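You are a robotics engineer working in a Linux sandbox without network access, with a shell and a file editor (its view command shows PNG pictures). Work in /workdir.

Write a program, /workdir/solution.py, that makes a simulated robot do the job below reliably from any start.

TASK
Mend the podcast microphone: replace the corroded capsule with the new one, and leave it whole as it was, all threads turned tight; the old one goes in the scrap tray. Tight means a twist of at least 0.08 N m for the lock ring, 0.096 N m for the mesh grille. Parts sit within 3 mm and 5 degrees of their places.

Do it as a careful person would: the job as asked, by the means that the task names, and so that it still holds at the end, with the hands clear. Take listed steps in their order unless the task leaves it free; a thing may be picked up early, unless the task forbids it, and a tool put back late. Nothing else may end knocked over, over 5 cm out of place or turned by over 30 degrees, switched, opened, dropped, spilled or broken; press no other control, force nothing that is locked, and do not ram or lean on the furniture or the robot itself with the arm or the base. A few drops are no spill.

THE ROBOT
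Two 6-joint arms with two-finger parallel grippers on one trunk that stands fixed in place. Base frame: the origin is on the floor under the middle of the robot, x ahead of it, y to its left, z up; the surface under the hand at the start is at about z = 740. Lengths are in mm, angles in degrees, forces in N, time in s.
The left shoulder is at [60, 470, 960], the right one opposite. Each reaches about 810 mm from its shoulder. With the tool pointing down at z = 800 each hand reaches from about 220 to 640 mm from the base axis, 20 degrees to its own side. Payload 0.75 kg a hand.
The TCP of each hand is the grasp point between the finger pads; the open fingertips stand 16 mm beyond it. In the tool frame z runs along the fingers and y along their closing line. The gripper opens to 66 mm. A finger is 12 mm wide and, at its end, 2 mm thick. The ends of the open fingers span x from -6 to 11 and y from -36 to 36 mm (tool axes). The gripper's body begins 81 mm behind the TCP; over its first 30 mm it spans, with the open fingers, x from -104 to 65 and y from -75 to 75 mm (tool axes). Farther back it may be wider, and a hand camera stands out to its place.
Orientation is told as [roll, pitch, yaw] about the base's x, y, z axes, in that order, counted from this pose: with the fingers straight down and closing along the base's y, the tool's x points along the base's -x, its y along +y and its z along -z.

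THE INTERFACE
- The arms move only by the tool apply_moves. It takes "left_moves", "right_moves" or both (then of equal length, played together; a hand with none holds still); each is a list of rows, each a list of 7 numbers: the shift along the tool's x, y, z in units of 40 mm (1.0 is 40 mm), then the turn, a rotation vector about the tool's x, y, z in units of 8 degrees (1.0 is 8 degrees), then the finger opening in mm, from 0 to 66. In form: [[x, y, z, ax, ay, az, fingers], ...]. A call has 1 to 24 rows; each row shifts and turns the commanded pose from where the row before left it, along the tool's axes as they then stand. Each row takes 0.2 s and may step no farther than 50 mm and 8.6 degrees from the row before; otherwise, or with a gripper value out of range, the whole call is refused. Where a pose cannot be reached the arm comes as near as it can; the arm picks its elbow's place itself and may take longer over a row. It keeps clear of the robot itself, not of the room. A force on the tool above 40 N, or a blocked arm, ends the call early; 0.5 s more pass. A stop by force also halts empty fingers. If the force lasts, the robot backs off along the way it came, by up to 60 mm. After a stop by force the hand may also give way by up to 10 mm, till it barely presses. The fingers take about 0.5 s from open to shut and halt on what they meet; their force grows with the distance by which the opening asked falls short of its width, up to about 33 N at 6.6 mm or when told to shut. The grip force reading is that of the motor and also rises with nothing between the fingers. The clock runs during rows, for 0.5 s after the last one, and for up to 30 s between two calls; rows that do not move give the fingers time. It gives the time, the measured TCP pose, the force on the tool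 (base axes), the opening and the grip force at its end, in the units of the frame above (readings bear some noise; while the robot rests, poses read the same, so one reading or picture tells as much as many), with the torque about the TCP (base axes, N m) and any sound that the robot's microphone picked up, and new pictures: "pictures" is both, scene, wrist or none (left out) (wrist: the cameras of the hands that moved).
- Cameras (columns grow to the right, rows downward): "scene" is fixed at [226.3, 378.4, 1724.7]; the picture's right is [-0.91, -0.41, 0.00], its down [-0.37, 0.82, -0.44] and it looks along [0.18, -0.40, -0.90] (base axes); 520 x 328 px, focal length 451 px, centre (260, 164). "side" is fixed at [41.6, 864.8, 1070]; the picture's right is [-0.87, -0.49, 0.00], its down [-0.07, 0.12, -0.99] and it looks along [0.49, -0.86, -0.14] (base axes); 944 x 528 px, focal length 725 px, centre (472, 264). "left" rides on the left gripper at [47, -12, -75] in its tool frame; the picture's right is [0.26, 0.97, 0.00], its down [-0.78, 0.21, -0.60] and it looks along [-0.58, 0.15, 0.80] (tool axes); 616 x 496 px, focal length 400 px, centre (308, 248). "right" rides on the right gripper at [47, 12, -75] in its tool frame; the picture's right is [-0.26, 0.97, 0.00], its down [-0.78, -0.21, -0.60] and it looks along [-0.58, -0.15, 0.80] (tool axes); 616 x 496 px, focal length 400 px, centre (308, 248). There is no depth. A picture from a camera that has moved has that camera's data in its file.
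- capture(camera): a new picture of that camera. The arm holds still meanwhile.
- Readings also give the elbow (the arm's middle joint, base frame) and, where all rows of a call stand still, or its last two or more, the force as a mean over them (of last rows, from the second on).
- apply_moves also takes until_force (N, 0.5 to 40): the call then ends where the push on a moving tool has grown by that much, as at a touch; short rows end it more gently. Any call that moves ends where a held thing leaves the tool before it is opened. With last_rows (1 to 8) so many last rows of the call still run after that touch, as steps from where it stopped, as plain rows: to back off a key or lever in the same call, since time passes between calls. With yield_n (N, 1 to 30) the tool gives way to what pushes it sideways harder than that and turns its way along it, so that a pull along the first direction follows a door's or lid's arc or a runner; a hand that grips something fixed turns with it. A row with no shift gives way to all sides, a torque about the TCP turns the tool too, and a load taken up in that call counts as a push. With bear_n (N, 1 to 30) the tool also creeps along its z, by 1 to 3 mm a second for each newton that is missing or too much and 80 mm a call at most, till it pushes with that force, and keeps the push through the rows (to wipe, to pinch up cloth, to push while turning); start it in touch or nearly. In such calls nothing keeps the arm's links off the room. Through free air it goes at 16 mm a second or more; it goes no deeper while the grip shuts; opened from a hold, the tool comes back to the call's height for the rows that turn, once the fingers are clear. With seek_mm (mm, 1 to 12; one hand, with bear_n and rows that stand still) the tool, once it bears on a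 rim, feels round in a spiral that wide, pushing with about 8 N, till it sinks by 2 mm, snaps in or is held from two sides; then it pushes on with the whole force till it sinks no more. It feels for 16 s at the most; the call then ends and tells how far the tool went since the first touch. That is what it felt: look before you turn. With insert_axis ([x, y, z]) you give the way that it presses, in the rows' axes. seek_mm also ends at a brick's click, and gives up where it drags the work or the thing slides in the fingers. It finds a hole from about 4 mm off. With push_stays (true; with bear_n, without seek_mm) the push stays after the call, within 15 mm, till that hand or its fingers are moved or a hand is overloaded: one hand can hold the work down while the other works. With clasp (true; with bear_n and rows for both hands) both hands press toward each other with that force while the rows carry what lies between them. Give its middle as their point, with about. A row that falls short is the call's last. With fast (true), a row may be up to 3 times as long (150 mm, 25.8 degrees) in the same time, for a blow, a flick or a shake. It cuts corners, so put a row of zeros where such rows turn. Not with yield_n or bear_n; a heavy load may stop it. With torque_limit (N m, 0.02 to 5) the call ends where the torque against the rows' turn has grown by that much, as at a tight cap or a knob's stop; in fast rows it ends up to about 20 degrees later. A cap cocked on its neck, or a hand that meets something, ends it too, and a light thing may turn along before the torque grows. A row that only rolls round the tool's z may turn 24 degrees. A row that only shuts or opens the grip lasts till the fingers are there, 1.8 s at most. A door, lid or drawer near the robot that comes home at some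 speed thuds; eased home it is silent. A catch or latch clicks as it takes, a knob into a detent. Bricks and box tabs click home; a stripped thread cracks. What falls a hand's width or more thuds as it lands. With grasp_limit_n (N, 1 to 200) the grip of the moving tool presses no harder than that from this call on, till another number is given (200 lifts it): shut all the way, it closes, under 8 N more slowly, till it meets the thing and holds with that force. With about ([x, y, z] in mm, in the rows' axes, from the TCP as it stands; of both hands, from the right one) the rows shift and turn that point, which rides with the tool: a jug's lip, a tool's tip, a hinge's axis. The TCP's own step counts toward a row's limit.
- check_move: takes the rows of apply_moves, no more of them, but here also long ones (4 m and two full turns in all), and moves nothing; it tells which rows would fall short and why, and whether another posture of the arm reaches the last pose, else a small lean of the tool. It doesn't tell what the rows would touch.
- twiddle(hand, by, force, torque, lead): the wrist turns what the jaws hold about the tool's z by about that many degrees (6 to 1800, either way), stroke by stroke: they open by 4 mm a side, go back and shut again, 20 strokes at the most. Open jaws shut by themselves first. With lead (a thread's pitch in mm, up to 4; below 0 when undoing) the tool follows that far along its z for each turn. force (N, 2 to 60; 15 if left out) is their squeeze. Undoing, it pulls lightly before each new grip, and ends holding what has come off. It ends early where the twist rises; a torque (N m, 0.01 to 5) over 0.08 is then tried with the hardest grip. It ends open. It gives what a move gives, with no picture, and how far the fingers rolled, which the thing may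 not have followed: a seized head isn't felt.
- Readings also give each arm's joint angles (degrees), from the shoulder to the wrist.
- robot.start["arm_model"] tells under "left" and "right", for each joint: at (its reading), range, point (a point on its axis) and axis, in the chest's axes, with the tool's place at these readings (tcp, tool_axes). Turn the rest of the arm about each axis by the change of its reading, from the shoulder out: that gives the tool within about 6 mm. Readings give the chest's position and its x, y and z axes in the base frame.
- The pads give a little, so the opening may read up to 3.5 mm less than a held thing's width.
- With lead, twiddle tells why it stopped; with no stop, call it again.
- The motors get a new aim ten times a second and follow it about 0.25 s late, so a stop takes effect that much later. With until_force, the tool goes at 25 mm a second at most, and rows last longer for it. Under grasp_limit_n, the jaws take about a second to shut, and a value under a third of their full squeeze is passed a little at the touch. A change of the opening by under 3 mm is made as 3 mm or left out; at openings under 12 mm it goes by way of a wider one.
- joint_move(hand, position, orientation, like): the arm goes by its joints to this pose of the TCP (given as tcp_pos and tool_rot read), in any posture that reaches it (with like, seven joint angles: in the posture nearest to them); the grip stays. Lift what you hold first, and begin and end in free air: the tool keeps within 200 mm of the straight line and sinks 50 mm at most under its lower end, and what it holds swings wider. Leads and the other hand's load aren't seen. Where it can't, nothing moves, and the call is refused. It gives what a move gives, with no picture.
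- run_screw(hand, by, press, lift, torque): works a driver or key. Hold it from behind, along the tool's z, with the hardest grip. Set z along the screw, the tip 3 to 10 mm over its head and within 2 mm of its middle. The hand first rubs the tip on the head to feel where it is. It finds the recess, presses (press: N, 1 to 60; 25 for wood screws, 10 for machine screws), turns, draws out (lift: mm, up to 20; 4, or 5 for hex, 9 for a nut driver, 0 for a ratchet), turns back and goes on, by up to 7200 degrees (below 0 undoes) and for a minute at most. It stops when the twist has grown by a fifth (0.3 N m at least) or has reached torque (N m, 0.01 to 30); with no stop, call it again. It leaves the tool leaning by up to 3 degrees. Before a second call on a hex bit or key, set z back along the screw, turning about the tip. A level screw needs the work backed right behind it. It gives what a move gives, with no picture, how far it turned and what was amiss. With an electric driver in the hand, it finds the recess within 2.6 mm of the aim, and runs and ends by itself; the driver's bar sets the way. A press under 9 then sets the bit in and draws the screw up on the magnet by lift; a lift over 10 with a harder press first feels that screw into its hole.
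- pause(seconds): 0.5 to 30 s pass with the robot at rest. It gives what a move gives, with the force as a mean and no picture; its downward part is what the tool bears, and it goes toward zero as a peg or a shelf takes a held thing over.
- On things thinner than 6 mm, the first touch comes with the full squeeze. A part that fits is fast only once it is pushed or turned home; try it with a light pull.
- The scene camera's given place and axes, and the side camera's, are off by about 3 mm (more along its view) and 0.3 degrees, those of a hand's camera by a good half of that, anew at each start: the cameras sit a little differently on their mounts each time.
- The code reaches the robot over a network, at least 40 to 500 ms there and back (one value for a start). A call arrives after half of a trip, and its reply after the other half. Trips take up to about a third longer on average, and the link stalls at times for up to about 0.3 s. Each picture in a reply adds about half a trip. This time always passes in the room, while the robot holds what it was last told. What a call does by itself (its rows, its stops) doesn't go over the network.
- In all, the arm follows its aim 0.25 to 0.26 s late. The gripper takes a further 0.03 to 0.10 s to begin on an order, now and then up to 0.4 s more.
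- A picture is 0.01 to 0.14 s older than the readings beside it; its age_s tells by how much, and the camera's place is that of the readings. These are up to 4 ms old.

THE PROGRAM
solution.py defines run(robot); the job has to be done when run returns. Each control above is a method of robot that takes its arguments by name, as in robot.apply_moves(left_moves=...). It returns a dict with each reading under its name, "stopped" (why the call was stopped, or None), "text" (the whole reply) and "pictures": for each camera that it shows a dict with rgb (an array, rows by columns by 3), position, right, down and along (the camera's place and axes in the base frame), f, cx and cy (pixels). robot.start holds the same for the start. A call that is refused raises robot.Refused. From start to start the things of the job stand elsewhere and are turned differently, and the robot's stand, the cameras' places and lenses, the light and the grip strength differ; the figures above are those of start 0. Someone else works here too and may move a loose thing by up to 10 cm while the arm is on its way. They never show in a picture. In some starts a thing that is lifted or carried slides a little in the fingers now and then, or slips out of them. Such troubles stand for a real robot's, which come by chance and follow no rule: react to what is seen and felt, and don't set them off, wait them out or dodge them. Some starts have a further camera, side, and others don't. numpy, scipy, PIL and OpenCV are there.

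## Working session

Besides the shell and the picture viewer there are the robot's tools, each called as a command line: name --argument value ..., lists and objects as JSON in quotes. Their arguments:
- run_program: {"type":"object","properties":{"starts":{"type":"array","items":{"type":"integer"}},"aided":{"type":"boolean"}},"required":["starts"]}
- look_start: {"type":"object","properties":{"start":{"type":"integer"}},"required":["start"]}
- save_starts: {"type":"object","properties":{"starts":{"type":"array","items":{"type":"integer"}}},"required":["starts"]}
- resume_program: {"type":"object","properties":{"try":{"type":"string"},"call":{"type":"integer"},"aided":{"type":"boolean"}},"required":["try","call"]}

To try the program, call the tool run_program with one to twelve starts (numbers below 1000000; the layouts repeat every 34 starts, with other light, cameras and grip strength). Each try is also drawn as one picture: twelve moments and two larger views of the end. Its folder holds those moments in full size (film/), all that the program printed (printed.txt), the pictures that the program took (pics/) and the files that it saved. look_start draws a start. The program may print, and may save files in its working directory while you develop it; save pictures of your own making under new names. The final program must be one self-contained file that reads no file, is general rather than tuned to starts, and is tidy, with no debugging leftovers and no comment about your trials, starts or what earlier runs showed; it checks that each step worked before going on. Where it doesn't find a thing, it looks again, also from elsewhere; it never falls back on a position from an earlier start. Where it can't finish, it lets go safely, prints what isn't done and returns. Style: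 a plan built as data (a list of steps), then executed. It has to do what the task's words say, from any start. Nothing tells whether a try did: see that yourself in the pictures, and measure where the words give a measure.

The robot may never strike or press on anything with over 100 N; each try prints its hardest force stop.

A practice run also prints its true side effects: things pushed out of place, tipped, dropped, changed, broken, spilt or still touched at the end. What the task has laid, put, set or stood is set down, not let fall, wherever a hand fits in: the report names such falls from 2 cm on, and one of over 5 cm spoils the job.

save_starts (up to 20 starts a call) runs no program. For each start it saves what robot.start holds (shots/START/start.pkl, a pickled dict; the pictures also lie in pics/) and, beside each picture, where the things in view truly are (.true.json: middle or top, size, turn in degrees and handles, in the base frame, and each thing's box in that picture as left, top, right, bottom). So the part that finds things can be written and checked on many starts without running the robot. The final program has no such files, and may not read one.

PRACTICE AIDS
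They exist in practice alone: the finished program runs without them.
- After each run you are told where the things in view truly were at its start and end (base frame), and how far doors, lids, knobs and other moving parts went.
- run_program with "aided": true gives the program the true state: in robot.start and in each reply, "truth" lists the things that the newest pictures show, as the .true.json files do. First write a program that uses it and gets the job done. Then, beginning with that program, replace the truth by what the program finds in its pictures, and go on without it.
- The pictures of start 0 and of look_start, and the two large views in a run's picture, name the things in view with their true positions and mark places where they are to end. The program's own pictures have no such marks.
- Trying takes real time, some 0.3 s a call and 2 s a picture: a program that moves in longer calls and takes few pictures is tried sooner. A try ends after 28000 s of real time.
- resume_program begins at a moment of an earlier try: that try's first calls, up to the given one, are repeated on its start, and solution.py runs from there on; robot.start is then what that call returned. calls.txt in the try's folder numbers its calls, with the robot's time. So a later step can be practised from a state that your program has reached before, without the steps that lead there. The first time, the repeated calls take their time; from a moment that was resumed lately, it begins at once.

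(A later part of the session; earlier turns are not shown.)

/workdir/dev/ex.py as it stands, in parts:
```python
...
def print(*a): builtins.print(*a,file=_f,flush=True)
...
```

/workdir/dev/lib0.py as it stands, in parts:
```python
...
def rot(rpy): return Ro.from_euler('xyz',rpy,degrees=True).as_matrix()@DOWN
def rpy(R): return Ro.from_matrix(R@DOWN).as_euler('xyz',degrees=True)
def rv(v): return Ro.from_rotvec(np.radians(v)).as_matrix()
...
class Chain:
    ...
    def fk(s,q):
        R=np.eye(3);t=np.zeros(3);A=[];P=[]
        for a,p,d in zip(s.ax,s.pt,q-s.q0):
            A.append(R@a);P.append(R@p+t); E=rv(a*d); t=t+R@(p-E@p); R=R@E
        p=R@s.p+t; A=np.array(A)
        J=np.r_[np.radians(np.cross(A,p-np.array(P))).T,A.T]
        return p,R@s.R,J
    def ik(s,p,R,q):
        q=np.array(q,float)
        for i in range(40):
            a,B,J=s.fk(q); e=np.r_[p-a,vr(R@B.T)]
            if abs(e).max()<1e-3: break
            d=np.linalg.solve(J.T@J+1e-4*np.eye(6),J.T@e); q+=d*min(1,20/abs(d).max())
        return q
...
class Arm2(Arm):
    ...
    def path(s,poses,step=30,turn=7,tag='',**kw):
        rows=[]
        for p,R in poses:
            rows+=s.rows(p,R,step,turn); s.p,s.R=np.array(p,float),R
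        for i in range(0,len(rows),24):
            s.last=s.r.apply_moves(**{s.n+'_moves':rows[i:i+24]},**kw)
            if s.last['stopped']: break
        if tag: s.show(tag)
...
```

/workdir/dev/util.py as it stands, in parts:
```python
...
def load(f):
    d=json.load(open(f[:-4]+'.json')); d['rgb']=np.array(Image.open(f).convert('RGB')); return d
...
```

```bash
cd /workdir && cat runs/005_start0/solution.py | tail -25; head -c 5000 runs/005_start0/printed.txt; ls runs/005_start0 runs/011_start0; tail -20 runs/011_start0/solution.py; cat runs/011_start0/log.txt | head -50
```

```text
            s.last=s.r.apply_moves(**{s.n+'_moves':rows[i:i+24]},**kw)
            if s.last['stopped']: break
        if tag: s.show(tag)
    def dith(s,p,R,amps=(1.3,-1.2,1.1,-1,.9,-.8,.7,-.6,0),hold=2,tag=''):
        J=s.C.fk(s.C.ik(p,R,s.q()))[2]; d=J@W; out=[(p,R)]
        for a in amps: out+=[(p+a*d[:3],rv(a*d[3:])@R)]*hold
        s.path(out,tag=tag)
    def fine(s,p,R,n=2,tag='fine',**kw):
        for i in range(n):
            q,Q=s.pose(); s.dith(s.p+p-q,R@Q.T@s.R,**kw); q,Q=s.pose()
            if tag: print(tag,i,'miss',q-p,vr(Q@R.T),'F',s.last[s.n+'_contact_force'],s.last[s.n+'_wrist_torque'])
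def run(robot):
    L=Arm2(robot,'left');Rr=Arm2(robot,'right'); log=[]
    for A,P in ((Rr,[300,-300,950]),(L,[450,130,960])):
        P=np.array(P,float)
        A.last=robot.joint_move(hand=A.n,position=list(P),orientation=[0,0,0]); A.p,A.R=P,DOWN
    q0=L.C.ik(P,DOWN,L.q())
    W=np.array([.33,.9,-.7,.15,.35,.35])
    def cmd(qs):
        L.path([L.C.fk(q)[:2] for q in qs]); log.append((qs,L.q(),L.last['time'],L.last['left_contact_force'],L.last['left_wrist_torque'],L.last['left_joint angles']))
    for a in np.r_[np.arange(0,3,.25),np.arange(3,-3,-.25),np.arange(-3,3,.5),np.arange(3,-3,-1),-3,-3,-3,3,3,3,0,0,0]:
        cmd([q0+a*W])
    for a in (1.6,-1.5,1.4,-1.3,1.2,-1.1,1,-.9,.8,-.7,.6,-.5,0):
        cmd([q0+a*W])
    pickle.dump((q0,W,log),open('log.pkl','wb'))
runs/005_start0:
calls.txt
film
film.png
log.pkl
pics
printed.txt
solution.py

runs/011_start0:
calls.txt
film
film.png
log.pkl
pics
printed.txt
solution.py
    def dith(s,p,R,amps=(1.3,-1.2,1.1,-1,.9,-.8,.7,-.6,0),hold=2,tag=''):
        J=s.C.fk(s.C.ik(p,R,s.q()))[2]; d=J@W; out=[(p,R)]
        for a in amps: out+=[(p+a*d[:3],rv(a*d[3:])@R)]*hold
        s.path(out,tag=tag)
    def fine(s,p,R,n=2,tag='fine',**kw):
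        for i in range(n):
            q,Q=s.pose(); s.dith(s.p+p-q,R@Q.T@s.R,**kw); q,Q=s.pose()
            if tag: print(tag,i,'miss',q-p,vr(Q@R.T),'F',s.last[s.n+'_contact_force'],s.last[s.n+'_wrist_torque'])
def run(robot):
    L=Arm2(robot,'left');Rr=Arm2(robot,'right'); log=[]
    for A,P in ((Rr,[300,-300,950]),(L,[330,30,880])):
        P=np.array(P,float)
        A.last=robot.joint_move(hand=A.n,position=list(P),orientation=[0,0,0]); A.p,A.R=P,DOWN
    q0=L.C.ik(P,DOWN,L.q())
    def cmd(qs):
        L.path([L.C.fk(q)[:2] for q in qs]); log.append((qs,L.q(),{k:v for k,v in L.last.items() if k.startswith('left')}))
    for j,st in ((4,.12),(3,.12),(2,.25),(1,.25),(0,.1)):
        for a in np.r_[np.arange(0,8),np.arange(8,-8,-1),np.arange(-8,0)]:
            cmd([q0+a*st*np.eye(6)[j]])
    pickle.dump((q0,log),open('log.pkl','wb'))cat: runs/011_start0/log.txt: No such file or directory
```

```bash
cd /workdir && cat > dev/a6.py <<'EOF'
import pickle,glob,json,os,numpy as np
exec(open('dev/lib0.py').read())
for s in sorted(map(int,os.listdir('shots'))):
    if s<34 and s>3: continue
    d=pickle.load(open(f'shots/{s}/start.pkl','rb')); P=d['pictures']; l=P['left']
    R=rot(d['left_tool_rot']); c=R.T@(np.array(l['position'])-d['left_tcp_pos'])
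    T={}
    for f in glob.glob(f'shots/{s}/pics/*.true.json'):
        t=json.load(open(f)); t=t if isinstance(t,list) else t['things']
        for x in t:
            if 'centre' in x: T[x['name']]=x['centre']
    print(s,s%34,list(P),l['rgb'].shape,round(l['f']),c,R.T@l['along'],P['scene']['rgb'].shape,round(P['scene']['f']),P['scene']['position'],T.get('podcast microphone'),T.get('new capsule'),T.get('scrap tray'))
q0,log=pickle.load(open('runs/011_start0/log.pkl','rb'))
for qs,q,d in log[:64]: print(qs[0]-q0,q-q0,d['left_joint angles'])
EOF
python3 dev/a6.py
```

```text
0 0 ['scene', 'right', 'left', 'side'] (496, 616, 3) 400 [ 47.2  -11.47 -75.04] [-0.58  0.15  0.8 ] (328, 520, 3) 451 [ 226.3  378.4 1724.7] [479.0, 156.0, 796.0] [294.0, -88.0, 755.0] [502.0, -70.0, 753.0]
1 1 ['scene', 'right', 'left', 'side'] (496, 616, 3) 400 [ 47.82 -11.78 -75.06] [-0.58  0.15  0.8 ] (328, 520, 3) 401 [ 261.6  251.3 1686.2] [441.0, 151.0, 796.0] [579.0, 116.0, 755.0] [523.0, -47.0, 753.0]
2 2 ['scene', 'right', 'left', 'side'] (496, 616, 3) 400 [ 48.53 -12.87 -75.09] [-0.58  0.15  0.8 ] (328, 520, 3) 363 [ 416.2   57.7 1784.1] [495.0, 108.0, 796.0] [313.0, 88.0, 755.0] [502.0, -70.0, 753.0]
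3 3 ['scene', 'right', 'left', 'side'] (496, 616, 3) 400 [ 47.91 -13.11 -75.53] [-0.58  0.15  0.8 ] (328, 520, 3) 451 [ -83.3  188.4 2037.7] [528.0, 119.0, 796.0] [292.0, -166.0, 755.0] [343.0, 6.0, 753.0]
34 0 ['scene', 'right', 'left', 'side'] (496, 616, 3) 400 [ 46.33 -12.47 -75.39] [-0.58  0.15  0.8 ] (328, 520, 3) 451 [ 102.3 -302.8 2043.3] [479.0, 156.0, 796.0] [293.0, -88.0, 755.0] [502.0, -70.0, 753.0]
35 1 ['scene', 'right', 'left', 'side'] (496, 616, 3) 400 [ 47.22 -13.32 -75.15] [-0.58  0.15  0.8 ] (328, 520, 3) 451 [ 191.  -111.9 1674.2] [441.0, 151.0, 796.0] [579.0, 116.0, 755.0] [523.0, -47.0, 753.0]
70 2 ['scene', 'right', 'left', 'side'] (496, 616, 3) 400 [ 45.86 -11.63 -75.16] [-0.58  0.15  0.8 ] (328, 520, 3) 315 [ 181.2   49.5 1766.5] [495.0, 108.0, 796.0] [313.0, 88.0, 755.0] [502.0, -70.0, 753.0]
105 3 ['scene', 'right', 'left', 'side'] (496, 616, 3) 400 [ 47.7  -13.72 -75.14] [-0.58  0.15  0.8 ] (328, 520, 3) 451 [ -23.9 -194.  2048.7] [528.0, 119.0, 796.0] [292.0, -166.0, 755.0] [343.0, 6.0, 753.0]
140 4 ['scene', 'right', 'left', 'side'] (496, 616, 3) 400 [ 47.5  -11.43 -75.25] [-0.58  0.15  0.8 ] (328, 520, 3) 449 [ 196.6  115.4 1773.8] [436.0, 84.0, 796.0] [292.0, -167.0, 755.0] [446.0, -71.0, 753.0]
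175 5 ['scene', 'right', 'left', 'side'] (496, 616, 3) 400 [ 47.7  -11.6  -75.21] [-0.58  0.15  0.8 ] (328, 520, 3) 451 [ 179.   189.5 1724.9] [524.0, 120.0, 796.0] [299.0, -7.0, 755.0] [491.0, -82.0, 753.0]
210 6 ['scene', 'right', 'left', 'side'] (496, 616, 3) 400 [ 46.37 -11.87 -75.24] [-0.58  0.15  0.8 ] (328, 520, 3) 405 [ 419.6  -60.5 1721.5] [322.0, 33.0, 796.0] [450.0, -19.0, 755.0] [462.0, -134.0, 753.0]
245 7 ['scene', 'right', 'left', 'side'] (496, 616, 3) 400 [ 47.49 -13.92 -75.21] [-0.58  0.15  0.8 ] (328, 520, 3) 451 [  74.4  112.  1697.5] [369.0, 96.0, 796.0] [387.0, -48.0, 755.0] [402.0, -170.0, 753.0]
280 8 ['scene', 'right', 'left', 'side'] (496, 616, 3) 400 [ 46.1  -12.25 -75.09] [-0.58  0.15  0.8 ] (328, 520, 3) 349 [ 210.1  -82.7 1738.2] [316.0, -9.0, 796.0] [492.0, 29.0, 755.0] [481.0, -72.0, 753.0]
315 9 ['scene', 'right', 'left', 'side'] (496, 616, 3) 400 [ 46.38 -13.11 -75.05] [-0.58  0.15  0.8 ] (328, 520, 3) 441 [ 187.2  303.7 1697.4] [435.0, 195.0, 796.0] [453.0, 57.0, 755.0] [552.0, -20.0, 753.0]
350 10 ['scene', 'right', 'left', 'side'] (496, 616, 3) 400 [ 47.1  -13.29 -75.27] [-0.58  0.15  0.8 ] (328, 520, 3) 451 [  -7.9  464.1 1872.6] [458.0, 79.0, 796.0] [295.0, -168.0, 755.0] [478.0, -144.0, 753.0]
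385 11 ['scene', 'right', 'left', 'side'] (496, 616, 3) 400 [ 47.93 -12.32 -75.3 ] [-0.58  0.15  0.8 ] (328, 520, 3) 338 [ 274.5   66.9 1759.3] [414.0, 79.0, 796.0] [618.0, 89.0, 755.0] [552.0, -70.0, 753.0]
420 12 ['scene', 'right', 'left', 'side'] (496, 616, 3) 400 [ 45.97 -12.1  -75.39] [-0.58  0.16  0.8 ] (328, 520, 3) 451 [ 219.1  112.6 1715.2] [401.0, 90.0, 796.0] [361.0, -161.0, 755.0] [457.0, -106.0, 753.0]
455 13 ['scene', 'right', 'left', 'side'] (496, 616, 3) 400 [ 46.11 -13.12 -75.15] [-0.58  0.15  0.8 ] (328, 520, 3) 419 [ 253.4   52.4 1686. ] [432.0, 87.0, 796.0] [420.0, -92.0, 755.0] [502.0, -70.0, 753.0]
490 14 ['scene', 'right', 'left', 'side'] (496, 616, 3) 400 [ 46.2  -13.28 -75.58] [-0.58  0.15  0.8 ] (328, 520, 3) 356 [ 314.5  249.  1753.2] [453.0, 207.0, 796.0] [343.0, 126.0, 755.0] [552.0, 30.0, 753.0]
525 15 ['scene', 'right', 'left', 'side'] (496, 616, 3) 400 [ 46.1  -12.8  -75.25] [-0.58  0.15  0.8 ] (328, 520, 3) 412 [ 157.3 -174.5 1712.6] [352.0, 32.0, 796.0] [394.0, -80.0, 755.0] [529.0, -51.0, 753.0]
560 16 ['scene', 'right', 'left', 'side'] (496, 616, 3) 400 [ 47.89 -12.83 -75.26] [-0.58  0.15  0.8 ] (328, 520, 3) 370 [ 218.9   42.9 1718.3] [477.0, 94.0, 796.0] [362.0, 72.0, 755.0] [502.0, -70.0, 753.0]
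595 17 ['scene', 'right', 'left', 'side'] (496, 616, 3) 400 [ 47.59 -13.23 -75.12] [-0.58  0.15  0.8 ] (328, 520, 3) 348 [ 245.    46.9 1729.7] [504.0, 89.0, 796.0] [346.0, 68.0, 755.0] [486.0, -65.0, 753.0]
630 18 ['scene', 'right', 'left', 'side'] (496, 616, 3) 400 [ 46.37 -11.95 -75.26] [-0.58  0.16  0.8 ] (328, 520, 3) 301 [ 241.2 -148.7 1765.8] [394.0, 92.0, 796.0] [280.0, -195.0, 755.0] [514.0, -85.0, 753.0]
665 19 ['scene', 'right', 'left', 'side'] (496, 616, 3) 400 [ 48.05 -11.52 -74.93] [-0.58  0.15  0.8 ] (328, 520, 3) 382 [ 149.2  124.3 1716.3] [518.0, 141.0, 796.0] [397.0, 31.0, 755.0] [497.0, -62.0, 753.0]
[0. 0. 0. 0. 0. 0.] [-0.12  0.47  1.04 -0.06  0.1  -0.31] [58.3, 37.5, 0.0, 70.2, 0.0, 73.9, 58.1]
[0.   0.   0.   0.   0.12 0.  ] [-0.12  0.51  0.95 -0.06  0.15 -0.31] [58.3, 37.5, 0.0, 70.2, 0.0, 73.9, 58.1]
[0.   0.   0.   0.   0.24 0.  ] [-0.13  0.48  1.   -0.04 -0.1  -0.33] [58.3, 37.5, 0.0, 70.2, 0.0, 73.8, 58.1]
[0.   0.   0.   0.   0.36 0.  ] [-0.13  0.59  0.75 -0.03  0.41 -0.33] [58.3, 37.6, 0.0, 70.1, 0.0, 74.1, 58.1]
[0.   0.   0.   0.   0.48 0.  ] [-0.14  0.6   0.68  0.    0.61 -0.35] [58.4, 37.6, 0.0, 69.9, 0.0, 74.4, 58.1]
[0.  0.  0.  0.  0.6 0. ] [-0.13  0.62  0.65  0.    0.62 -0.35] [58.4, 37.6, 0.0, 69.9, 0.0, 74.4, 58.1]
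[0.   0.   0.   0.   0.72 0.  ] [-0.13  0.63  0.65 -0.03  0.47 -0.33] [58.4, 37.6, 0.0, 69.9, 0.0, 74.2, 58.1]
[0.   0.   0.   0.   0.84 0.  ] [-0.11  0.61  0.68 -0.05  0.68 -0.21] [58.4, 37.6, 0.0, 69.9, 0.0, 74.5, 58.1]
[0.   0.   0.   0.   0.96 0.  ] [-0.1   0.61  0.71 -0.05  0.66 -0.3 ] [58.4, 37.6, 0.0, 69.9, 0.0, 74.5, 58.1]
[0.   0.   0.   0.   0.84 0.  ] [-0.1   0.61  0.72 -0.05  0.64 -0.3 ] [58.4, 37.6, 0.0, 69.9, 0.0, 74.5, 58.1]
[0.   0.   0.   0.   0.72 0.  ] [-0.1   0.61  0.72 -0.05  0.64 -0.3 ] [58.4, 37.6, 0.0, 69.9, 0.0, 74.5, 58.1]
[0.  0.  0.  0.  0.6 0. ] [-0.13  0.62  0.7   0.04  0.7  -0.36] [58.4, 37.7, 0.0, 69.9, 0.0, 74.5, 58.1]
[0.   0.   0.   0.   0.48 0.  ] [-0.06  0.76  0.54 -0.07  0.9  -0.16] [58.4, 37.8, 0.0, 69.8, 0.0, 74.6, 58.1]
[0.   0.   0.   0.   0.36 0.  ] [-0.08  0.72  0.59 -0.02  0.8  -0.29] [58.4, 37.8, 0.0, 69.7, 0.0, 74.6, 58.1]
[0.   0.   0.   0.   0.24 0.  ] [-0.1   0.75  0.58  0.12  0.39 -0.24] [58.4, 37.8, 0.0, 69.7, 0.2, 74.2, 58.1]
[0.   0.   0.   0.   0.12 0.  ] [-0.1   0.78  0.52  0.12  0.41 -0.25] [58.4, 37.8, 0.0, 69.7, 0.2, 74.2, 58.1]
[0. 0. 0. 0. 0. 0.] [-0.09  0.8   0.49  0.12  0.42 -0.24] [58.4, 37.8, 0.0, 69.7, 0.2, 74.2, 58.1]
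[ 0.    0.    0.    0.   -0.12  0.  ] [-0.11  0.73  0.57  0.   -0.36 -0.31] [58.4, 37.8, 0.0, 69.7, 0.0, 73.5, 58.1]
[ 0.    0.    0.    0.   -0.24  0.  ] [-0.11  0.73  0.58  0.   -0.37 -0.31] [58.4, 37.8, 0.0, 69.7, 0.0, 73.5, 58.1]
[ 0.    0.    0.    0.   -0.36  0.  ] [-0.11  0.73  0.58  0.   -0.37 -0.31] [58.4, 37.8, 0.0, 69.7, 0.0, 73.5, 58.1]
[ 0.    0.    0.    0.   -0.48  0.  ] [-0.09  0.8   0.48 -0.05 -0.25 -0.28] [58.4, 37.8, 0.0, 69.7, 0.0, 73.5, 58.1]
[ 0.   0.   0.   0.  -0.6  0. ] [-0.08  0.81  0.44 -0.05 -0.22 -0.27] [58.4, 37.8, 0.0, 69.7, 0.0, 73.5, 58.1]
[ 0.    0.    0.    0.   -0.72  0.  ] [-0.11  0.81  0.4   0.04 -0.13 -0.33] [58.4, 37.9, 0.0, 69.6, 0.0, 73.7, 58.1]
[ 0.    0.    0.    0.   -0.84  0.  ] [-0.07  0.83  0.37  0.16 -0.88 -0.22] [58.4, 37.9, 0.0, 69.5, 0.2, 72.9, 58.1]
[ 0.    0.    0.    0.   -0.96  0.  ] [-0.07  0.84  0.38  0.16 -0.9  -0.22] [58.4, 37.9, 0.0, 69.6, 0.2, 72.9, 58.1]
[ 0.    0.    0.    0.   -0.84  0.  ] [-0.05  0.91  0.28  0.1  -0.78 -0.18] [58.4, 37.9, 0.0, 69.6, 0.2, 72.9, 58.1]
[ 0.    0.    0.    0.   -0.72  0.  ] [-0.05  0.89  0.34  0.1  -0.81 -0.18] [58.4, 37.9, 0.0, 69.6, 0.2, 72.9, 58.1]
[ 0.   0.   0.   0.  -0.6  0. ] [-0.06  0.85  0.47  0.08 -0.68 -0.19] [58.4, 37.9, 0.0, 69.6, 0.2, 73.2, 58.1]
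[ 0.    0.    0.    0.   -0.48  0.  ] [-0.09  0.89  0.4   0.17 -0.6  -0.25] [58.4, 37.9, 0.0, 69.6, 0.2, 73.2, 58.1]
[ 0.    0.    0.    0.   -0.36  0.  ] [-0.09  0.89  0.41  0.17 -0.62 -0.25] [58.4, 37.9, 0.0, 69.6, 0.2, 73.2, 58.1]
[ 0.    0.    0.    0.   -0.24  0.  ] [-0.06  0.86  0.43  0.15 -0.38 -0.2 ] [58.4, 37.9, 0.0, 69.6, 0.2, 73.4, 58.1]
[ 0.    0.    0.    0.   -0.12  0.  ] [-0.06  0.87  0.44  0.15 -0.4  -0.2 ] [58.4, 37.9, 0.0, 69.6, 0.2, 73.4, 58.1]
[0. 0. 0. 0. 0. 0.] [-0.08  0.9   0.38 -0.14 -0.31 -0.25] [58.4, 37.9, 0.0, 69.6, -0.1, 73.4, 58.1]
[0.   0.   0.   0.12 0.   0.  ] [-0.09  0.9   0.4  -0.1  -0.19 -0.07] [58.4, 37.9, 0.0, 69.7, -0.1, 73.5, 58.4]
[0.   0.   0.   0.24 0.   0.  ] [-0.04  0.87  0.5  -0.16 -0.17 -0.  ] [58.4, 37.9, 0.0, 69.6, -0.1, 73.7, 58.4]
[0.   0.   0.   0.36 0.   0.  ] [-0.09  0.93  0.4   0.2   0.08 -0.06] [58.4, 37.9, 0.0, 69.6, 0.2, 73.8, 58.4]
[0.   0.   0.   0.48 0.   0.  ] [-0.07  0.87  0.49  0.49 -0.01 -0.02] [58.4, 37.9, 0.0, 69.6, 0.5, 73.8, 58.4]
[0.  0.  0.  0.6 0.  0. ] [-0.07  0.87  0.49  0.49 -0.01 -0.02] [58.4, 37.9, 0.0, 69.6, 0.5, 73.8, 58.4]
[0.   0.   0.   0.72 0.   0.  ] [-0.06  0.86  0.52  0.49 -0.04 -0.01] [58.4, 37.9, 0.0, 69.6, 0.5, 73.8, 58.4]
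[0.   0.   0.   0.84 0.   0.  ] [-0.05  0.9   0.44  0.58  0.05 -0.03] [58.4, 37.9, 0.0, 69.6, 0.6, 73.8, 58.4]
[0.   0.   0.   0.96 0.   0.  ] [-0.05  0.92  0.41  0.58  0.06 -0.02] [58.4, 37.9, 0.0, 69.6, 0.6, 73.8, 58.4]
[0.   0.   0.   0.84 0.   0.  ] [-0.05  0.91  0.45  0.58  0.03 -0.03] [58.4, 37.9, 0.0, 69.7, 0.6, 73.8, 58.4]
[0.   0.   0.   0.72 0.   0.  ] [-0.04  0.9   0.47  0.58  0.02 -0.02] [58.4, 37.9, 0.0, 69.7, 0.6, 73.8, 58.4]
[0.  0.  0.  0.6 0.  0. ] [-0.04  0.91  0.48  0.58  0.01 -0.02] [58.4, 37.9, 0.0, 69.7, 0.6, 73.8, 58.4]
[0.   0.   0.   0.48 0.   0.  ] [-0.04  0.91  0.48  0.58  0.01 -0.02] [58.4, 37.9, 0.0, 69.7, 0.6, 73.8, 58.4]
[0.   0.   0.   0.36 0.   0.  ] [-0.04  0.88  0.54  0.4  -0.13  0.04] [58.4, 37.9, 0.0, 69.7, 0.5, 73.7, 58.4]
[0.   0.   0.   0.24 0.   0.  ] [-0.04  0.89  0.54  0.4  -0.15  0.04] [58.4, 37.9, 0.0, 69.7, 0.5, 73.7, 58.4]
[0.   0.   0.   0.12 0.   0.  ] [-0.06  0.94  0.48  0.45 -0.21 -0.  ] [58.4, 37.9, 0.0, 69.7, 0.5, 73.6, 58.4]
[0. 0. 0. 0. 0. 0.] [-0.02  0.91  0.53  0.15  0.05  0.03] [58.4, 37.9, 0.0, 69.7, 0.2, 73.9, 58.4]
[ 0.    0.    0.   -0.12  0.    0.  ] [-0.05  0.92  0.48 -0.05  0.21 -0.05] [58.4, 37.9, 0.0, 69.7, 0.0, 73.9, 58.4]
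[ 0.    0.    0.   -0.24  0.    0.  ] [-0.05  0.92  0.48 -0.05  0.21 -0.05] [58.4, 38.0, 0.0, 69.7, 0.0, 73.9, 58.4]
[ 0.    0.    0.   -0.36  0.    0.  ] [-0.04  0.95  0.47 -0.29  0.18  0.04] [58.4, 38.0, 0.0, 69.7, -0.2, 73.9, 58.4]
[ 0.    0.    0.   -0.48  0.    0.  ] [-0.03  0.96  0.43 -0.29  0.21  0.04] [58.4, 38.0, 0.0, 69.7, -0.2, 73.9, 58.4]
[ 0.   0.   0.  -0.6  0.   0. ] [-0.06  0.93  0.44 -0.47  0.12 -0.03] [58.4, 38.0, 0.0, 69.7, -0.4, 73.9, 58.4]
[ 0.    0.    0.   -0.72  0.    0.  ] [-0.05  0.95  0.41 -0.47  0.12 -0.02] [58.4, 38.0, 0.0, 69.7, -0.4, 73.9, 58.4]
[ 0.    0.    0.   -0.84  0.    0.  ] [-0.05  0.97  0.4  -0.59 -0.08  0.02] [58.4, 38.0, 0.0, 69.7, -0.6, 73.6, 58.4]
[ 0.    0.    0.   -0.96  0.    0.  ] [-0.05  0.98  0.41 -0.59 -0.09  0.02] [58.4, 38.0, 0.0, 69.7, -0.6, 73.6, 58.4]
[ 0.    0.    0.   -0.84  0.    0.  ] [-0.06  0.96  0.45 -0.59 -0.12  0.01] [58.4, 38.0, 0.0, 69.7, -0.6, 73.6, 58.4]
[ 0.    0.    0.   -0.72  0.    0.  ] [-0.05  0.94  0.51 -0.59 -0.16  0.02] [58.4, 38.0, 0.0, 69.7, -0.6, 73.6, 58.4]
[ 0.   0.   0.  -0.6  0.   0. ] [-0.05  0.95  0.52 -0.59 -0.17  0.02] [58.4, 38.0, 0.0, 69.7, -0.6, 73.6, 58.4]
[ 0.    0.    0.   -0.48  0.    0.  ] [-0.05  0.92  0.57 -0.59 -0.19  0.02] [58.4, 38.0, 0.0, 69.8, -0.6, 73.6, 58.4]
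[ 0.    0.    0.   -0.36  0.    0.  ] [-0.01  0.96  0.52 -0.59 -0.18  0.06] [58.4, 38.0, 0.0, 69.8, -0.5, 73.6, 58.4]
[ 0.    0.    0.   -0.24  0.    0.  ] [-0.    0.95  0.54 -0.59 -0.19  0.07] [58.4, 38.0, 0.0, 69.8, -0.5, 73.6, 58.4]
[ 0.    0.    0.   -0.12  0.    0.  ] [-0.02  0.96  0.58 -0.59 -0.24  0.05] [58.4, 38.0, 0.0, 69.8, -0.5, 73.6, 58.4]
```

```bash
cd /workdir
cat > dev/e7.py <<'EOF'
def run(robot):
    L=Arm2(robot,'left');Rr=Arm2(robot,'right'); log=[]
    robot.joint_move(hand='right',position=[300,-350,1000],orientation=[0,0,0])
    u=np.array([.5,-.866,0]);t=np.cross(u,[0,0,1.]);S=np.array([60,470,0.])
    for r,z,tilt,yaw in ((380,980,0,0),(470,980,0,0),(550,960,0,0),(570,880,0,0),(500,880,0,0),(500,880,0,-90),(500,880,0,-180),(500,880,0,0),(420,880,0,0),(350,830,0,0),(450,830,0,0),(580,830,0,0),(660,860,30,0),(560,860,30,0)):
        P=S+u*r+[0,0,z]; R=rv(t*tilt)@rot([0,0,yaw]); q=L.q(); q[5]=60+yaw; q0=L.C.ik(P,R,q)
        try: L.last=robot.joint_move(hand='left',position=list(P),orientation=list(rpy(R)),like=list(np.insert(q0,2,0)))
        except robot.Refused as e: print(e); continue
        L.p,L.R=P,R
        for a in (1.6,2.2,-1.6,-2.2,1.6,-1.6):
            d=a*np.array([.7,1,-1.2,1,1.2,1]); L.path([L.C.fk(q0+d)[:2]])
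            if L.last['stopped']: print(L.last['stopped']); break
            log.append((r,z,tilt,yaw,q0+d,np.sign(d),L.q(),L.last['left_contact_force'],L.last['left_wrist_torque']))
        pickle.dump(log,open('log.pkl','wb'))
EOF
cat dev/lib0.py dev/e7.py > solution.py
```

```text
(no output)
```

run_program --starts '[0,34,9]' --aided true

```text
start 0: the program ran to its end; ended at 108 s after 99 calls; force stops 0; side effects: none; picture: runs/014_start0/film.png
truly, at the start (base frame, mm): podcast microphone middle [479.0, 156.0, 796.0], turned -60.0 degrees; new capsule middle [294.0, -88.0, 755.0], turned -145.0 degrees; foam windscreen middle [479.0, 156.0, 876.0], turned -60.0 degrees; mesh grille middle [479.0, 156.0, 864.0], turned -60.0 degrees; scrap tray top [502.0, -70.0, 744.0], turned -90.0 degrees; capsule holder middle [362.0, -40.0, 746.0], turned 90.0 degrees; scrap tray middle [502.0, -70.0, 753.0], turned -90.0 degrees; red plug middle [408.0, -425.0, 745.0], turned 90.0 degrees; black keycap middle [362.0, 456.0, 745.0], turned -84.0 degrees
truly, at the end (base frame, mm): podcast microphone middle [479.0, 156.0, 796.0], turned -60.0 degrees; new capsule middle [294.0, -88.0, 755.0], turned -145.0 degrees; foam windscreen middle [479.0, 156.0, 876.0], turned -60.0 degrees; mesh grille middle [479.0, 156.0, 864.0], turned -60.0 degrees; scrap tray top [502.0, -70.0, 744.0], turned -90.0 degrees; capsule holder middle [362.0, -40.0, 746.0], turned 90.0 degrees; scrap tray middle [502.0, -70.0, 753.0], turned -90.0 degrees; red plug middle [408.0, -425.0, 745.0], turned 90.0 degrees; red plug middle [408.0, -465.0, 745.0], turned 90.0 degrees; red patch lead middle [524.0, -445.0, 742.0]; leaflet middle [754.0, 153.0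, 873.0], turned -88.0 degrees

start 34: the program crashed; ended at 3 s after 3 calls; force stops 0; side effects: none; picture: runs/014_start34/film.png
truly, at the start (base frame, mm): podcast microphone middle [479.0, 156.0, 796.0], turned -60.0 degrees; new capsule middle [293.0, -88.0, 755.0], turned -145.0 degrees; foam windscreen middle [479.0, 156.0, 876.0], turned -60.0 degrees; mesh grille middle [479.0, 156.0, 864.0], turned -60.0 degrees; scrap tray top [502.0, -70.0, 744.0], turned -90.0 degrees; capsule holder middle [362.0, -40.0, 746.0], turned 90.0 degrees; scrap tray middle [502.0, -70.0, 753.0], turned -90.0 degrees; red plug middle [408.0, -425.0, 745.0], turned 90.0 degrees
truly, at the end (base frame, mm): podcast microphone middle [479.0, 156.0, 796.0], turned -60.0 degrees; new capsule middle [293.0, -88.0, 755.0], turned -145.0 degrees; foam windscreen middle [479.0, 156.0, 876.0], turned -60.0 degrees; mesh grille middle [479.0, 156.0, 864.0], turned -60.0 degrees; scrap tray top [502.0, -70.0, 744.0], turned -90.0 degrees; red plug middle [408.0, -425.0, 745.0], turned 90.0 degrees; red plug middle [408.0, -465.0, 745.0], turned 90.0 degrees; capsule holder middle [362.0, -40.0, 746.0], turned 90.0 degrees; red patch lead middle [524.0, -445.0, 742.0]; scrap tray middle [502.0, -70.0, 753.0], turned -90.0 degrees; black keycap middle [362.0, 456.0, 745.0], turned -84.0 degrees; orange keycap middle [422.0, 456.0, 745.0], turned -99.0 degrees; purple keycap middle [362.0, 508.0, 745.0], turned -92.0 degrees
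Traceback (most recent call last):
  File "solution.py", line 92, in run
    d=a*np.array([.7,1,-1.2,1,1.2,1]); L.path([L.C.fk(q0+d)[:2]])
                                       ~~~~~~^^^^^^^^^^^^^^^^^^^^
  File "solution.py", line 71, in path
    s.last=s.r.apply_moves(**{s.n+'_moves':rows[i:i+24]},**kw)
           ~~~~~~~~~~~~~~~^^^^^^^^^^^^^^^^^^^^^^^^^^^^^^^^^^^^
Refused: 66.1 is not a number from 0 to 66

start 9: the program ran to its end; ended at 109 s after 99 calls; force stops 0; side effects: none; picture: runs/014_start9/film.png
truly, at the start (base frame, mm): podcast microphone middle [435.0, 195.0, 796.0], turned -53.0 degrees; new capsule middle [453.0, 57.0, 755.0], turned 41.0 degrees; foam windscreen middle [435.0, 195.0, 876.0], turned -53.0 degrees; mesh grille middle [435.0, 195.0, 864.0], turned -53.0 degrees; scrap tray top [552.0, -20.0, 744.0], turned -90.0 degrees; capsule holder middle [412.0, 10.0, 746.0], turned 90.0 degrees; black keycap middle [412.0, 506.0, 745.0], turned -84.0 degrees; orange keycap middle [472.0, 506.0, 745.0], turned -99.0 degrees; purple keycap middle [412.0, 558.0, 745.0], turned -92.0 degrees; blue keycap middle [472.0, 558.0, 745.0], turned -84.0 degrees; red keycap middle [412.0, 610.0, 745.0], turned -94.0 degrees; green keycap middle [532.0, 558.0, 745.0], turned -90.0 degrees; jog wheel middle [592.0, 500.0, 748.0], turned 90.0 degrees; white keycap middle [472.0, 610.0, 745.0], turned -99.0 degrees; scrap tray middle [552.0, -20.0, 753.0], turned -90.0 degrees; yellow keycap middle [532.0, 610.0, 745.0], turned -92.0 degrees
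truly, at the end (base frame, mm): podcast microphone middle [435.0, 195.0, 796.0], turned -53.0 degrees; new capsule middle [453.0, 57.0, 755.0], turned 41.0 degrees; foam windscreen middle [435.0, 195.0, 876.0], turned -53.0 degrees; mesh grille middle [435.0, 195.0, 864.0], turned -53.0 degrees; scrap tray top [552.0, -20.0, 744.0], turned -90.0 degrees; capsule holder middle [412.0, 10.0, 746.0], turned 90.0 degrees; scrap tray middle [552.0, -20.0, 753.0], turned -90.0 degrees; red plug middle [458.0, -375.0, 745.0], turned 90.0 degrees; red plug middle [458.0, -415.0, 745.0], turned 90.0 degrees; red patch lead middle [574.0, -395.0, 742.0]; leaflet middle [719.0, 133.0, 873.0], turned -94.0 degrees
```

```bash
cd /workdir && cat > dev/a7.py <<'EOF'
import pickle,numpy as np
np.set_printoptions(precision=2,suppress=True,linewidth=200)
for s in (0,9):
    log=pickle.load(open(f'runs/014_start{s}/log.pkl','rb'))
    for i in range(0,len(log),6):
        G=log[i:i+6]; e=np.array([g[6]-g[4] for g in G]); sg=np.array([g[5] for g in G]); F=np.array([g[7] for g in G])
        sag=e.mean(0); w=-(e*sg).mean(0); res=e-sag+w*sg
        print(G[0][:4],np.mean([g[4] for g in G],0)[[1,2,4]].round(),'sag',sag,'w',w,'sd',res.std(0),F.mean(0))
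EOF
python3 dev/a7.py
```

```text
(380, 980, 0, 0) [ 6. 98. 76.] sag [ 0.04  0.8   0.79  0.   -0.24  0.04] w [0.24 0.65 0.6  0.21 0.22 0.46] sd [0.1  0.08 0.11 0.14 0.09 0.21] [-0.03 -0.67 -0.77]
(470, 980, 0, 0) [23. 73. 84.] sag [0.05 1.19 0.47 0.01 0.1  0.04] w [0.22 0.85 0.73 0.26 0.34 0.3 ] sd [0.08 0.09 0.1  0.04 0.12 0.11] [ 0.7  -0.53 -0.6 ]
(550, 960, 0, 0) [44. 41. 95.] sag [ 0.03  1.57  0.12 -0.02  0.28  0.03] w [ 0.16  0.73  0.31  0.22 -0.    0.34] sd [0.14 0.06 0.16 0.11 0.14 0.09] [ 0.3  -0.77 -0.77]
(570, 880, 0, 0) [51. 43. 86.] sag [-0.02  1.61  0.17  0.01  0.31 -0.  ] w [0.14 0.82 0.37 0.24 0.05 0.42] sd [0.11 0.15 0.31 0.06 0.13 0.1 ] [ 0.68 -0.37 -1.17]
(500, 880, 0, 0) [34. 75. 71.] sag [ 0.04  1.23  0.56 -0.03  0.04 -0.  ] w [0.21 0.88 0.72 0.17 0.31 0.43] sd [0.14 0.1  0.13 0.13 0.11 0.14] [ 0.37 -1.05 -0.78]
(500, 880, 0, -90) [34. 75. 71.] sag [-0.02  1.19  0.52 -0.07  0.02 -0.07] w [0.23 0.86 0.69 0.19 0.33 0.43] sd [0.11 0.16 0.26 0.05 0.16 0.09] [ 0.05 -0.5  -0.85]
(500, 880, 0, -180) [34. 75. 71.] sag [ 0.06  1.18  0.52 -0.11  0.08  0.1 ] w [0.25 0.86 0.6  0.15 0.19 0.39] sd [0.13 0.07 0.08 0.09 0.12 0.06] [ 0.3   0.02 -0.63]
(500, 880, 0, 0) [34. 75. 71.] sag [ 0.05  1.1   0.79 -0.03 -0.11  0.06] w [0.22 0.8  0.57 0.14 0.25 0.4 ] sd [0.11 0.03 0.08 0.1  0.11 0.17] [ 0.82 -0.35 -0.57]
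(420, 880, 0, 0) [20. 99. 62.] sag [-0.1   1.06  0.47  0.02 -0.03 -0.07] w [0.23 0.73 0.59 0.18 0.23 0.42] sd [0.09 0.1  0.17 0.15 0.22 0.15] [ 0.18 -0.17 -0.8 ]
(350, 830, 0, 0) [ 14. 119.  47.] sag [ 0.03  0.75  0.61 -0.07 -0.08  0.02] w [0.27 0.63 0.53 0.28 0.16 0.32] sd [0.09 0.12 0.12 0.1  0.13 0.22] [ 0.15  0.3  -1.27]
(450, 830, 0, 0) [29. 94. 57.] sag [-0.08  1.16  0.36  0.03  0.11 -0.05] w [0.18 0.75 0.63 0.18 0.26 0.37] sd [0.09 0.08 0.18 0.13 0.19 0.16] [ 0.48 -0.07 -1.05]
(580, 830, 0, 0) [57. 42. 81.] sag [-0.    1.38  0.71  0.02 -0.    0.1 ] w [0.17 0.86 0.38 0.23 0.06 0.39] sd [0.13 0.15 0.21 0.08 0.13 0.1 ] [ 0.6  -0.73 -0.75]
(660, 860, 30, 0) [50. 54. 46.] sag [ 0.02  1.55  0.62 -0.09  0.17  0.13] w [0.16 0.94 0.8  0.17 0.28 0.35] sd [0.12 0.2  0.19 0.14 0.15 0.04] [ 0.73 -0.55 -1.35]
(560, 860, 30, 0) [30. 91. 29.] sag [-0.03  1.12  0.67 -0.    0.21 -0.04] w [0.29 0.79 0.56 0.03 0.23 0.57] sd [0.1  0.08 0.05 0.13 0.14 0.23] [ 0.72  0.15 -0.93]
(380, 980, 0, 0) [ 6. 98. 76.] sag [ 0.09  0.75  0.6  -0.01 -0.04  0.05] w [0.22 0.62 0.62 0.17 0.26 0.23] sd [0.14 0.05 0.06 0.12 0.08 0.14] [ 0.5  -0.25 -0.88]
(470, 980, 0, 0) [23. 73. 84.] sag [-0.08  1.07  0.65  0.04 -0.02 -0.16] w [0.18 0.68 0.4  0.22 0.04 0.16] sd [0.09 0.08 0.13 0.07 0.18 0.11] [ 0.48 -0.25 -0.45]
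(550, 960, 0, 0) [44. 41. 95.] sag [ 0.01  1.22  0.82 -0.02 -0.11  0.01] w [0.12 0.71 0.2  0.18 0.01 0.27] sd [0.09 0.37 0.74 0.15 0.48 0.13] [ 1.45 -1.35 -0.12]
(570, 880, 0, 0) [51. 43. 86.] sag [-0.02  1.42  0.39 -0.1   0.17  0.05] w [ 0.14  0.77  0.22  0.19 -0.01  0.29] sd [0.11 0.24 0.49 0.1  0.25 0.14] [ 1.53 -2.13 -0.87]
(500, 880, 0, 0) [34. 75. 71.] sag [ 0.1   1.31  0.67 -0.02 -0.21  0.13] w [0.15 0.77 0.46 0.2  0.19 0.27] sd [0.11 0.08 0.23 0.11 0.13 0.13] [ 0.6  -0.5  -0.77]
(500, 880, 0, -90) [34. 75. 71.] sag [ 0.02  1.15  0.69 -0.01 -0.05  0.12] w [0.21 0.81 0.57 0.11 0.19 0.42] sd [0.12 0.08 0.2  0.06 0.13 0.1 ] [ 0.33 -0.48 -1.05]
(500, 880, 0, -180) [34. 75. 71.] sag [ 0.01  1.08  0.65 -0.07 -0.01 -0.05] w [0.13 0.74 0.45 0.23 0.05 0.26] sd [0.12 0.13 0.29 0.07 0.18 0.09] [ 1.02 -0.42 -0.82]
(500, 880, 0, 0) [34. 75. 71.] sag [ 0.    1.31  0.46  0.01 -0.05  0.03] w [0.21 0.84 0.54 0.18 0.19 0.37] sd [0.15 0.12 0.24 0.09 0.28 0.11] [ 0.45 -0.55 -0.87]
(420, 880, 0, 0) [20. 99. 62.] sag [ 0.03  0.94  0.53 -0.06 -0.06  0.09] w [0.23 0.75 0.65 0.22 0.23 0.38] sd [0.08 0.06 0.1  0.1  0.11 0.11] [ 0.3  -0.03 -1.25]
(350, 830, 0, 0) [ 14. 119.  47.] sag [0.1  0.79 0.49 0.09 0.04 0.05] w [0.15 0.57 0.42 0.27 0.13 0.04] sd [0.12 0.05 0.09 0.16 0.07 0.26] [ 0.08  0.05 -0.87]
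(450, 830, 0, 0) [29. 94. 57.] sag [-0.06  1.18  0.44  0.03  0.   -0.1 ] w [0.19 0.86 0.69 0.11 0.3  0.26] sd [0.09 0.11 0.05 0.12 0.19 0.13] [ 0.22 -0.42 -1.12]
(580, 830, 0, 0) [57. 42. 81.] sag [-0.02  1.26  1.   -0.04 -0.31  0.04] w [0.12 1.06 0.75 0.17 0.29 0.21] sd [0.11 0.14 0.26 0.1  0.2  0.09] [ 2.2  -2.28 -0.67]
(660, 860, 30, 0) [50. 54. 46.] sag [ 0.01  1.55  0.57 -0.05  0.11  0.08] w [0.06 0.82 0.5  0.31 0.22 0.1 ] sd [0.12 0.11 0.21 0.16 0.09 0.16] [ 0.8  -0.38 -0.88]
(560, 860, 30, 0) [30. 91. 29.] sag [ 0.07  1.14  0.49 -0.17  0.25  0.28] w [0.21 0.73 0.46 0.28 0.19 0.15] sd [0.16 0.08 0.08 0.36 0.09 0.36] [-0.13 -0.18 -0.68]
```

```bash
mkdir -p /workdir/src && cd /workdir && cat > src/10_geometry.py <<'EOF'
"""Mend the podcast microphone: take it apart, swap the capsule, put it together again.

Lengths are in mm, angles in degrees, forces in N and torques in N m.
"""
import cv2
import numpy as np
from scipy.spatial.transform import Rotation

UP = np.array([0.0, 0.0, 1.0])
TABLE_Z = 740.0
FINGERS_DOWN = np.diag([-1.0, 1.0, -1.0])


class Trouble(Exception):
    """A step did not work out."""


# ---------------------------------------------------------------- geometry

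def norm(v):
    return np.linalg.norm(v, axis=-1)


def unit(v):
    return v / np.maximum(norm(v), 1e-12)[..., None]


def flat(v):
    """The level part of a vector."""
    return np.asarray(v, float) * [1, 1, 0]


def turned(vector):
    """Rotation matrix of a rotation vector."""
    return cv2.Rodrigues(np.radians(np.asarray(vector, float)))[0]


def turn_of(matrix):
    """Rotation vector of a rotation matrix."""
    return np.degrees(Rotation.from_matrix(matrix).as_rotvec())


def angle(a, b):
    return np.degrees(np.arctan2(norm(np.cross(a, b)), a @ b))


def swing(a, b):
    """The least rotation that takes direction a to direction b."""
    return turned(unit(np.cross(a, b)) * angle(a, b))


EOF
cat > src/20_arm.py <<'EOF'
# ---------------------------------------------------------------- arms

class Chain:
    """Kinematics of one arm, from the model that the robot gives at the start."""

    def __init__(self, start, name):
        model = start["arm_model"][name]
        self.used = [i for i, (low, high) in enumerate(model["range"]) if high > low]
        origin, axes = np.array(start["chest position"]), np.array(start["chest axes"])
        self.rest = np.array(model["at"])[self.used]
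        self.points = origin + np.array(model["point"])[self.used] @ axes
        self.axes = unit(np.array(model["axis"])[self.used] @ axes)
        self.low, self.high = np.array(model["range"])[self.used].T + [[3], [-3]]
        self.low[2] = 22.0
        self.tcp = origin + np.array(model["tcp"]) @ axes
        self.tool = Rotation.from_matrix((np.array(model["tool_axes"]) @ axes).T).as_matrix()
        self.shoulder = self.points[1]

    def forward(self, q):
        """TCP, tool axes and the Jacobian (per degree) at joint angles q."""
        rot, shift, axes, points = np.eye(3), np.zeros(3), [], []
        for axis, point, by in zip(self.axes, self.points, q - self.rest):
            axes.append(rot @ axis)
            points.append(rot @ point + shift)
            step = turned(axis * by)
            shift, rot = shift + rot @ (point - step @ point), rot @ step
        tcp, axes = rot @ self.tcp + shift, np.array(axes)
        return tcp, rot @ self.tool, np.r_[np.radians(np.cross(axes, tcp - points)).T, axes.T]

    def solve(self, tcp, tool, q):
        """Joint angles for a pose; with only the tool's z given, the last joint stays as in q."""
        q, free = np.array(q, float), 5 if tool.ndim == 1 else 6
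        for _ in range(60):
            p, axes, jac = self.forward(q)
            if free == 5:
                z = axes[:, 2]
                jac[3:] -= np.outer(z, z @ jac[3:])
                miss = np.r_[tcp - p, unit(np.cross(z, tool)) * angle(z, tool)]
            else:
                miss = np.r_[tcp - p, turn_of(tool @ axes.T)]
            if abs(miss).max() < 0.005:
                return q
            jac = jac[:, :free]
            step = np.linalg.solve(jac.T @ jac + 1e-4 * np.eye(free), jac.T @ miss)
            q[:free] += step * min(1.0, 15 / abs(step).max())
            q[2] = max(q[2], 5.0)
        return None

    def posture(self, tcp, along, spin=0.0):
        """Elbow-up joint angles within the joints' ranges for a TCP and finger direction, or None."""
        bearing = np.degrees(np.arctan2(*(tcp - self.shoulder)[1::-1])) * self.axes[0, 2]
        q = self.solve(tcp, along, [bearing, 30, 80, 0, 60, spin])
        return q if q is not None and (q >= self.low).all() and (q <= self.high).all() else None


class Hand:
    """One arm with soft, sticky joints, steered joint by joint through rows of tool steps.

    A joint rests anywhere within a band around its order plus its sag. So it is moved by
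    ordering it past its goal by half that band, and then eased to the band's middle,
    where friction holds it.
    """

    def __init__(self, robot, name):
        self.robot, self.name = robot, name
        self.chain = Chain(robot.start, name)
        self.read(robot.start)
        self.goal = self.q.copy()
        self.order = self.q - self.slack(self.q)[0]
        self.lead = np.zeros(6)
        self.bias = np.zeros(6)
        self.opening = 66.0

    def read(self, reply):
        self.reply = reply
        self.p = np.array(reply[self.name + "_tcp_pos"])
        self.axes = Rotation.from_euler("xyz", reply[self.name + "_tool_rot"], degrees=True).as_matrix() @ FINGERS_DOWN
        self.width = reply[self.name + "_gripper_width"]
        self.twist = -float(np.array(reply[self.name + "_wrist_torque"]) @ self.axes[:, 2])
        coarse = np.array(reply[self.name + "_joint angles"])[self.chain.used]
        fine = self.chain.solve(self.p, self.axes, coarse)
        self.q = coarse if fine is None else fine

    def slack(self, q):
        """Each joint's sag and half the width of its friction band."""
        p, axes, _ = self.chain.forward(q)
        reach = norm(flat(p - 170 * axes[:, 2] - self.chain.shoulder))
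        return (np.array([0, 0.003 * reach - 0.3, 0.55, 0, 0, 0]),
                np.array([0.2, 0.3 + 0.001 * reach, 0.58, 0.2, 0.22, 0.33]))

    def order_for(self, q, lead):
        sag, band = self.slack(q)
        return q - sag - self.bias + band * lead

    def send(self, orders, **options):
        """Plays joint orders as rows. Gives the reason if the robot stopped them."""
        rows = []
        for order in orders:
            (p, axes, _), (p_end, axes_end, _) = self.chain.forward(self.order), self.chain.forward(order)
            only_rolls = abs(order - self.order)[:5].max() < 1e-6
            turn = norm(turn_of(axes.T @ axes_end))
            count = int(max(norm(p_end - p) / 48, turn / (23.5 if only_rolls else 8.4))) + 1
            for q in np.linspace(self.order, order, count + 1)[1:]:
                p_next, axes_next, _ = self.chain.forward(q)
                row = np.r_[axes.T @ (p_next - p) / 40, turn_of(axes.T @ axes_next) / 8]
                if only_rolls:
                    row[:5] = 0
                rows.append([*map(float, row), float(self.opening)])
                p, axes = p_next, axes_next
            self.order = np.array(order)
        for i in range(0, len(rows), 24):
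            self.read(self.robot.apply_moves(**{self.name + "_moves": rows[i:i + 24]}, **options))
            if self.reply["stopped"]:
                self.goal, self.order, self.lead = self.q.copy(), self.q.copy(), np.zeros(6)
                return self.reply["stopped"]
        return None

    def follow(self, path, ease=True, **options):
        """Moves through the given joint angles."""
        orders = []
        for q in path:
            self.lead = np.clip(self.lead + (q - self.goal) / 0.06, -1, 1)
            self.goal = np.array(q)
            orders.append(self.order_for(q, self.lead))
        if ease:
            self.lead = np.zeros(6)
            orders += [orders[-1]] * HOLD + [self.order_for(self.goal, self.lead)]
        return self.send(orders, **options)

    def line(self, start, tcp, along, spin, pace):
        """Joint angles along a straight line from the posture start, pace mm apart."""
        p, axes, _ = self.chain.forward(start)
        count = int(max(norm(tcp - p) / pace, angle(axes[:, 2], along) / 5, abs(spin - start[5]) / 7)) + 1
        path = [self.chain.posture(p + (tcp - p) * t, unit(axes[:, 2] * (1 - t) + along * t),
                                   start[5] + (spin - start[5]) * t) for t in np.linspace(0, 1, count + 1)[1:]]
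        if path[-1] is None:
            raise Trouble("the %s hand does not reach %s" % (self.name, np.round(tcp)))
        return [q for q in path if q is not None]

    def move(self, *places, along=-UP, spin=None, pace=35.0, **options):
        """Takes the TCP through the places in straight lines."""
        path = [self.goal]
        for place in places:
            path += self.line(path[-1], np.asarray(place, float), along, self.goal[5] if spin is None else spin, pace)
        return self.follow(path[1:], **options)

    def jump(self, tcp, spin=0.0):
        """Goes by the joints to a pose in free air, after which the order is known exactly."""
        q = self.chain.posture(np.asarray(tcp, float), -UP, spin)
        order = self.order_for(q, 0)
        p, axes, _ = self.chain.forward(order)
        rpy = Rotation.from_matrix(axes @ FINGERS_DOWN).as_euler("xyz", degrees=True)
        self.read(self.robot.joint_move(hand=self.name, position=p.tolist(), orientation=rpy.tolist(),
                                        like=np.insert(order, 2, 0).tolist()))
        self.goal, self.order, self.lead = q, order, np.zeros(6)

    def roll(self, spin, rate=22.0, **options):
        """Turns the last joint alone, the others keeping their orders."""
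        order = np.r_[self.order[:5], spin]
        self.goal[5] = spin
        return self.send(np.linspace(self.order, order, int(abs(spin - self.order[5]) / rate) + 2)[1:], **options)

    def grip(self, opening, force=None):
        self.opening = opening
        return self.send([self.order] * 3, **({} if force is None else {"grasp_limit_n": force}))


EOF
cat > dev/build.sh <<'EOF'
cd /workdir
if [ -n "$1" ]; then cat src/*.py dev/dbg.py dev/$1.py > solution.py; else cat src/*.py > solution.py; fi
python3 -m py_compile solution.py
EOF
cat > dev/dbg.py <<'EOF'


# ---- development only
import builtins, pickle
np.set_printoptions(precision=2, suppress=True, linewidth=220)
_f = open('log.txt', 'w')
def log(*a): builtins.print(*[('%.2f' % x if isinstance(x, float) else x) for x in a], file=_f, flush=True)
def truth(d, name):
    for x in d.get('truth', []):
        if name in x['name'] and 'centre' in x and 'holder' not in x['name']: return x
def tr(d, *names):
    for n in names or ('microphone', 'new capsule', 'corroded', 'ring', 'grille', 'foam'):
        x = truth(d, n)
        if x: log('      T', n, x['centre'], 'yaw', x.get('yaw'), 'tilt', x.get('tilt'))
def show(h, tag):
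    p, A, _ = h.chain.forward(h.goal); d = h.reply
    log(tag, 't', d['time'], 'p', h.p, 'miss', h.p - p, turn_of(h.axes @ A.T), 'F', d[h.name + '_contact_force'], 'tw', h.twist, 'w', h.width, d['stopped'] or '', *[l for l in d['text'].split('\n') if 'sound' in l.lower() or 'hear' in l])
EOF
cat > dev/p1.py <<'EOF'
HOLD=1
def run(robot):
    global HOLD
    L=Hand(robot,'left'); R=Hand(robot,'right')
    R.jump([300,-350,1000]); show(R,'R')
    L.jump([330,50,980]); show(L,'L')
    c=np.array([330,50,880.]); rng=np.random.default_rng(0)
    for HOLD in (0,1,3):
        log('HOLD',HOLD)
        for tag,amp in (('big',30),('small',2)):
            E=[]
            for i in range(10):
                g=L.goal.copy(); L.move(c+rng.normal(size=3)*amp); p=L.chain.forward(L.goal)[0]
                E.append(np.r_[L.p-p,L.q-L.goal,(L.q-L.goal)*np.sign(L.goal-g)])
            log(tag,'mean',np.mean(E,0)); log(tag,'sd  ',np.std(E,0))
    for i in range(6): L.send([L.order]*3); show(L,'still')
    for i in range(6): L.roll(135*(-1)**i); show(L,'roll')
    L.roll(0)
    for i in range(12): L.follow([L.goal+[0,.11,0,0,0,0]],ease=False); show(L,'j2')
    for i in range(4): L.send([L.order]*3); show(L,'still')
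EOF
sh dev/build.sh p1
```

```text
(no output)
```

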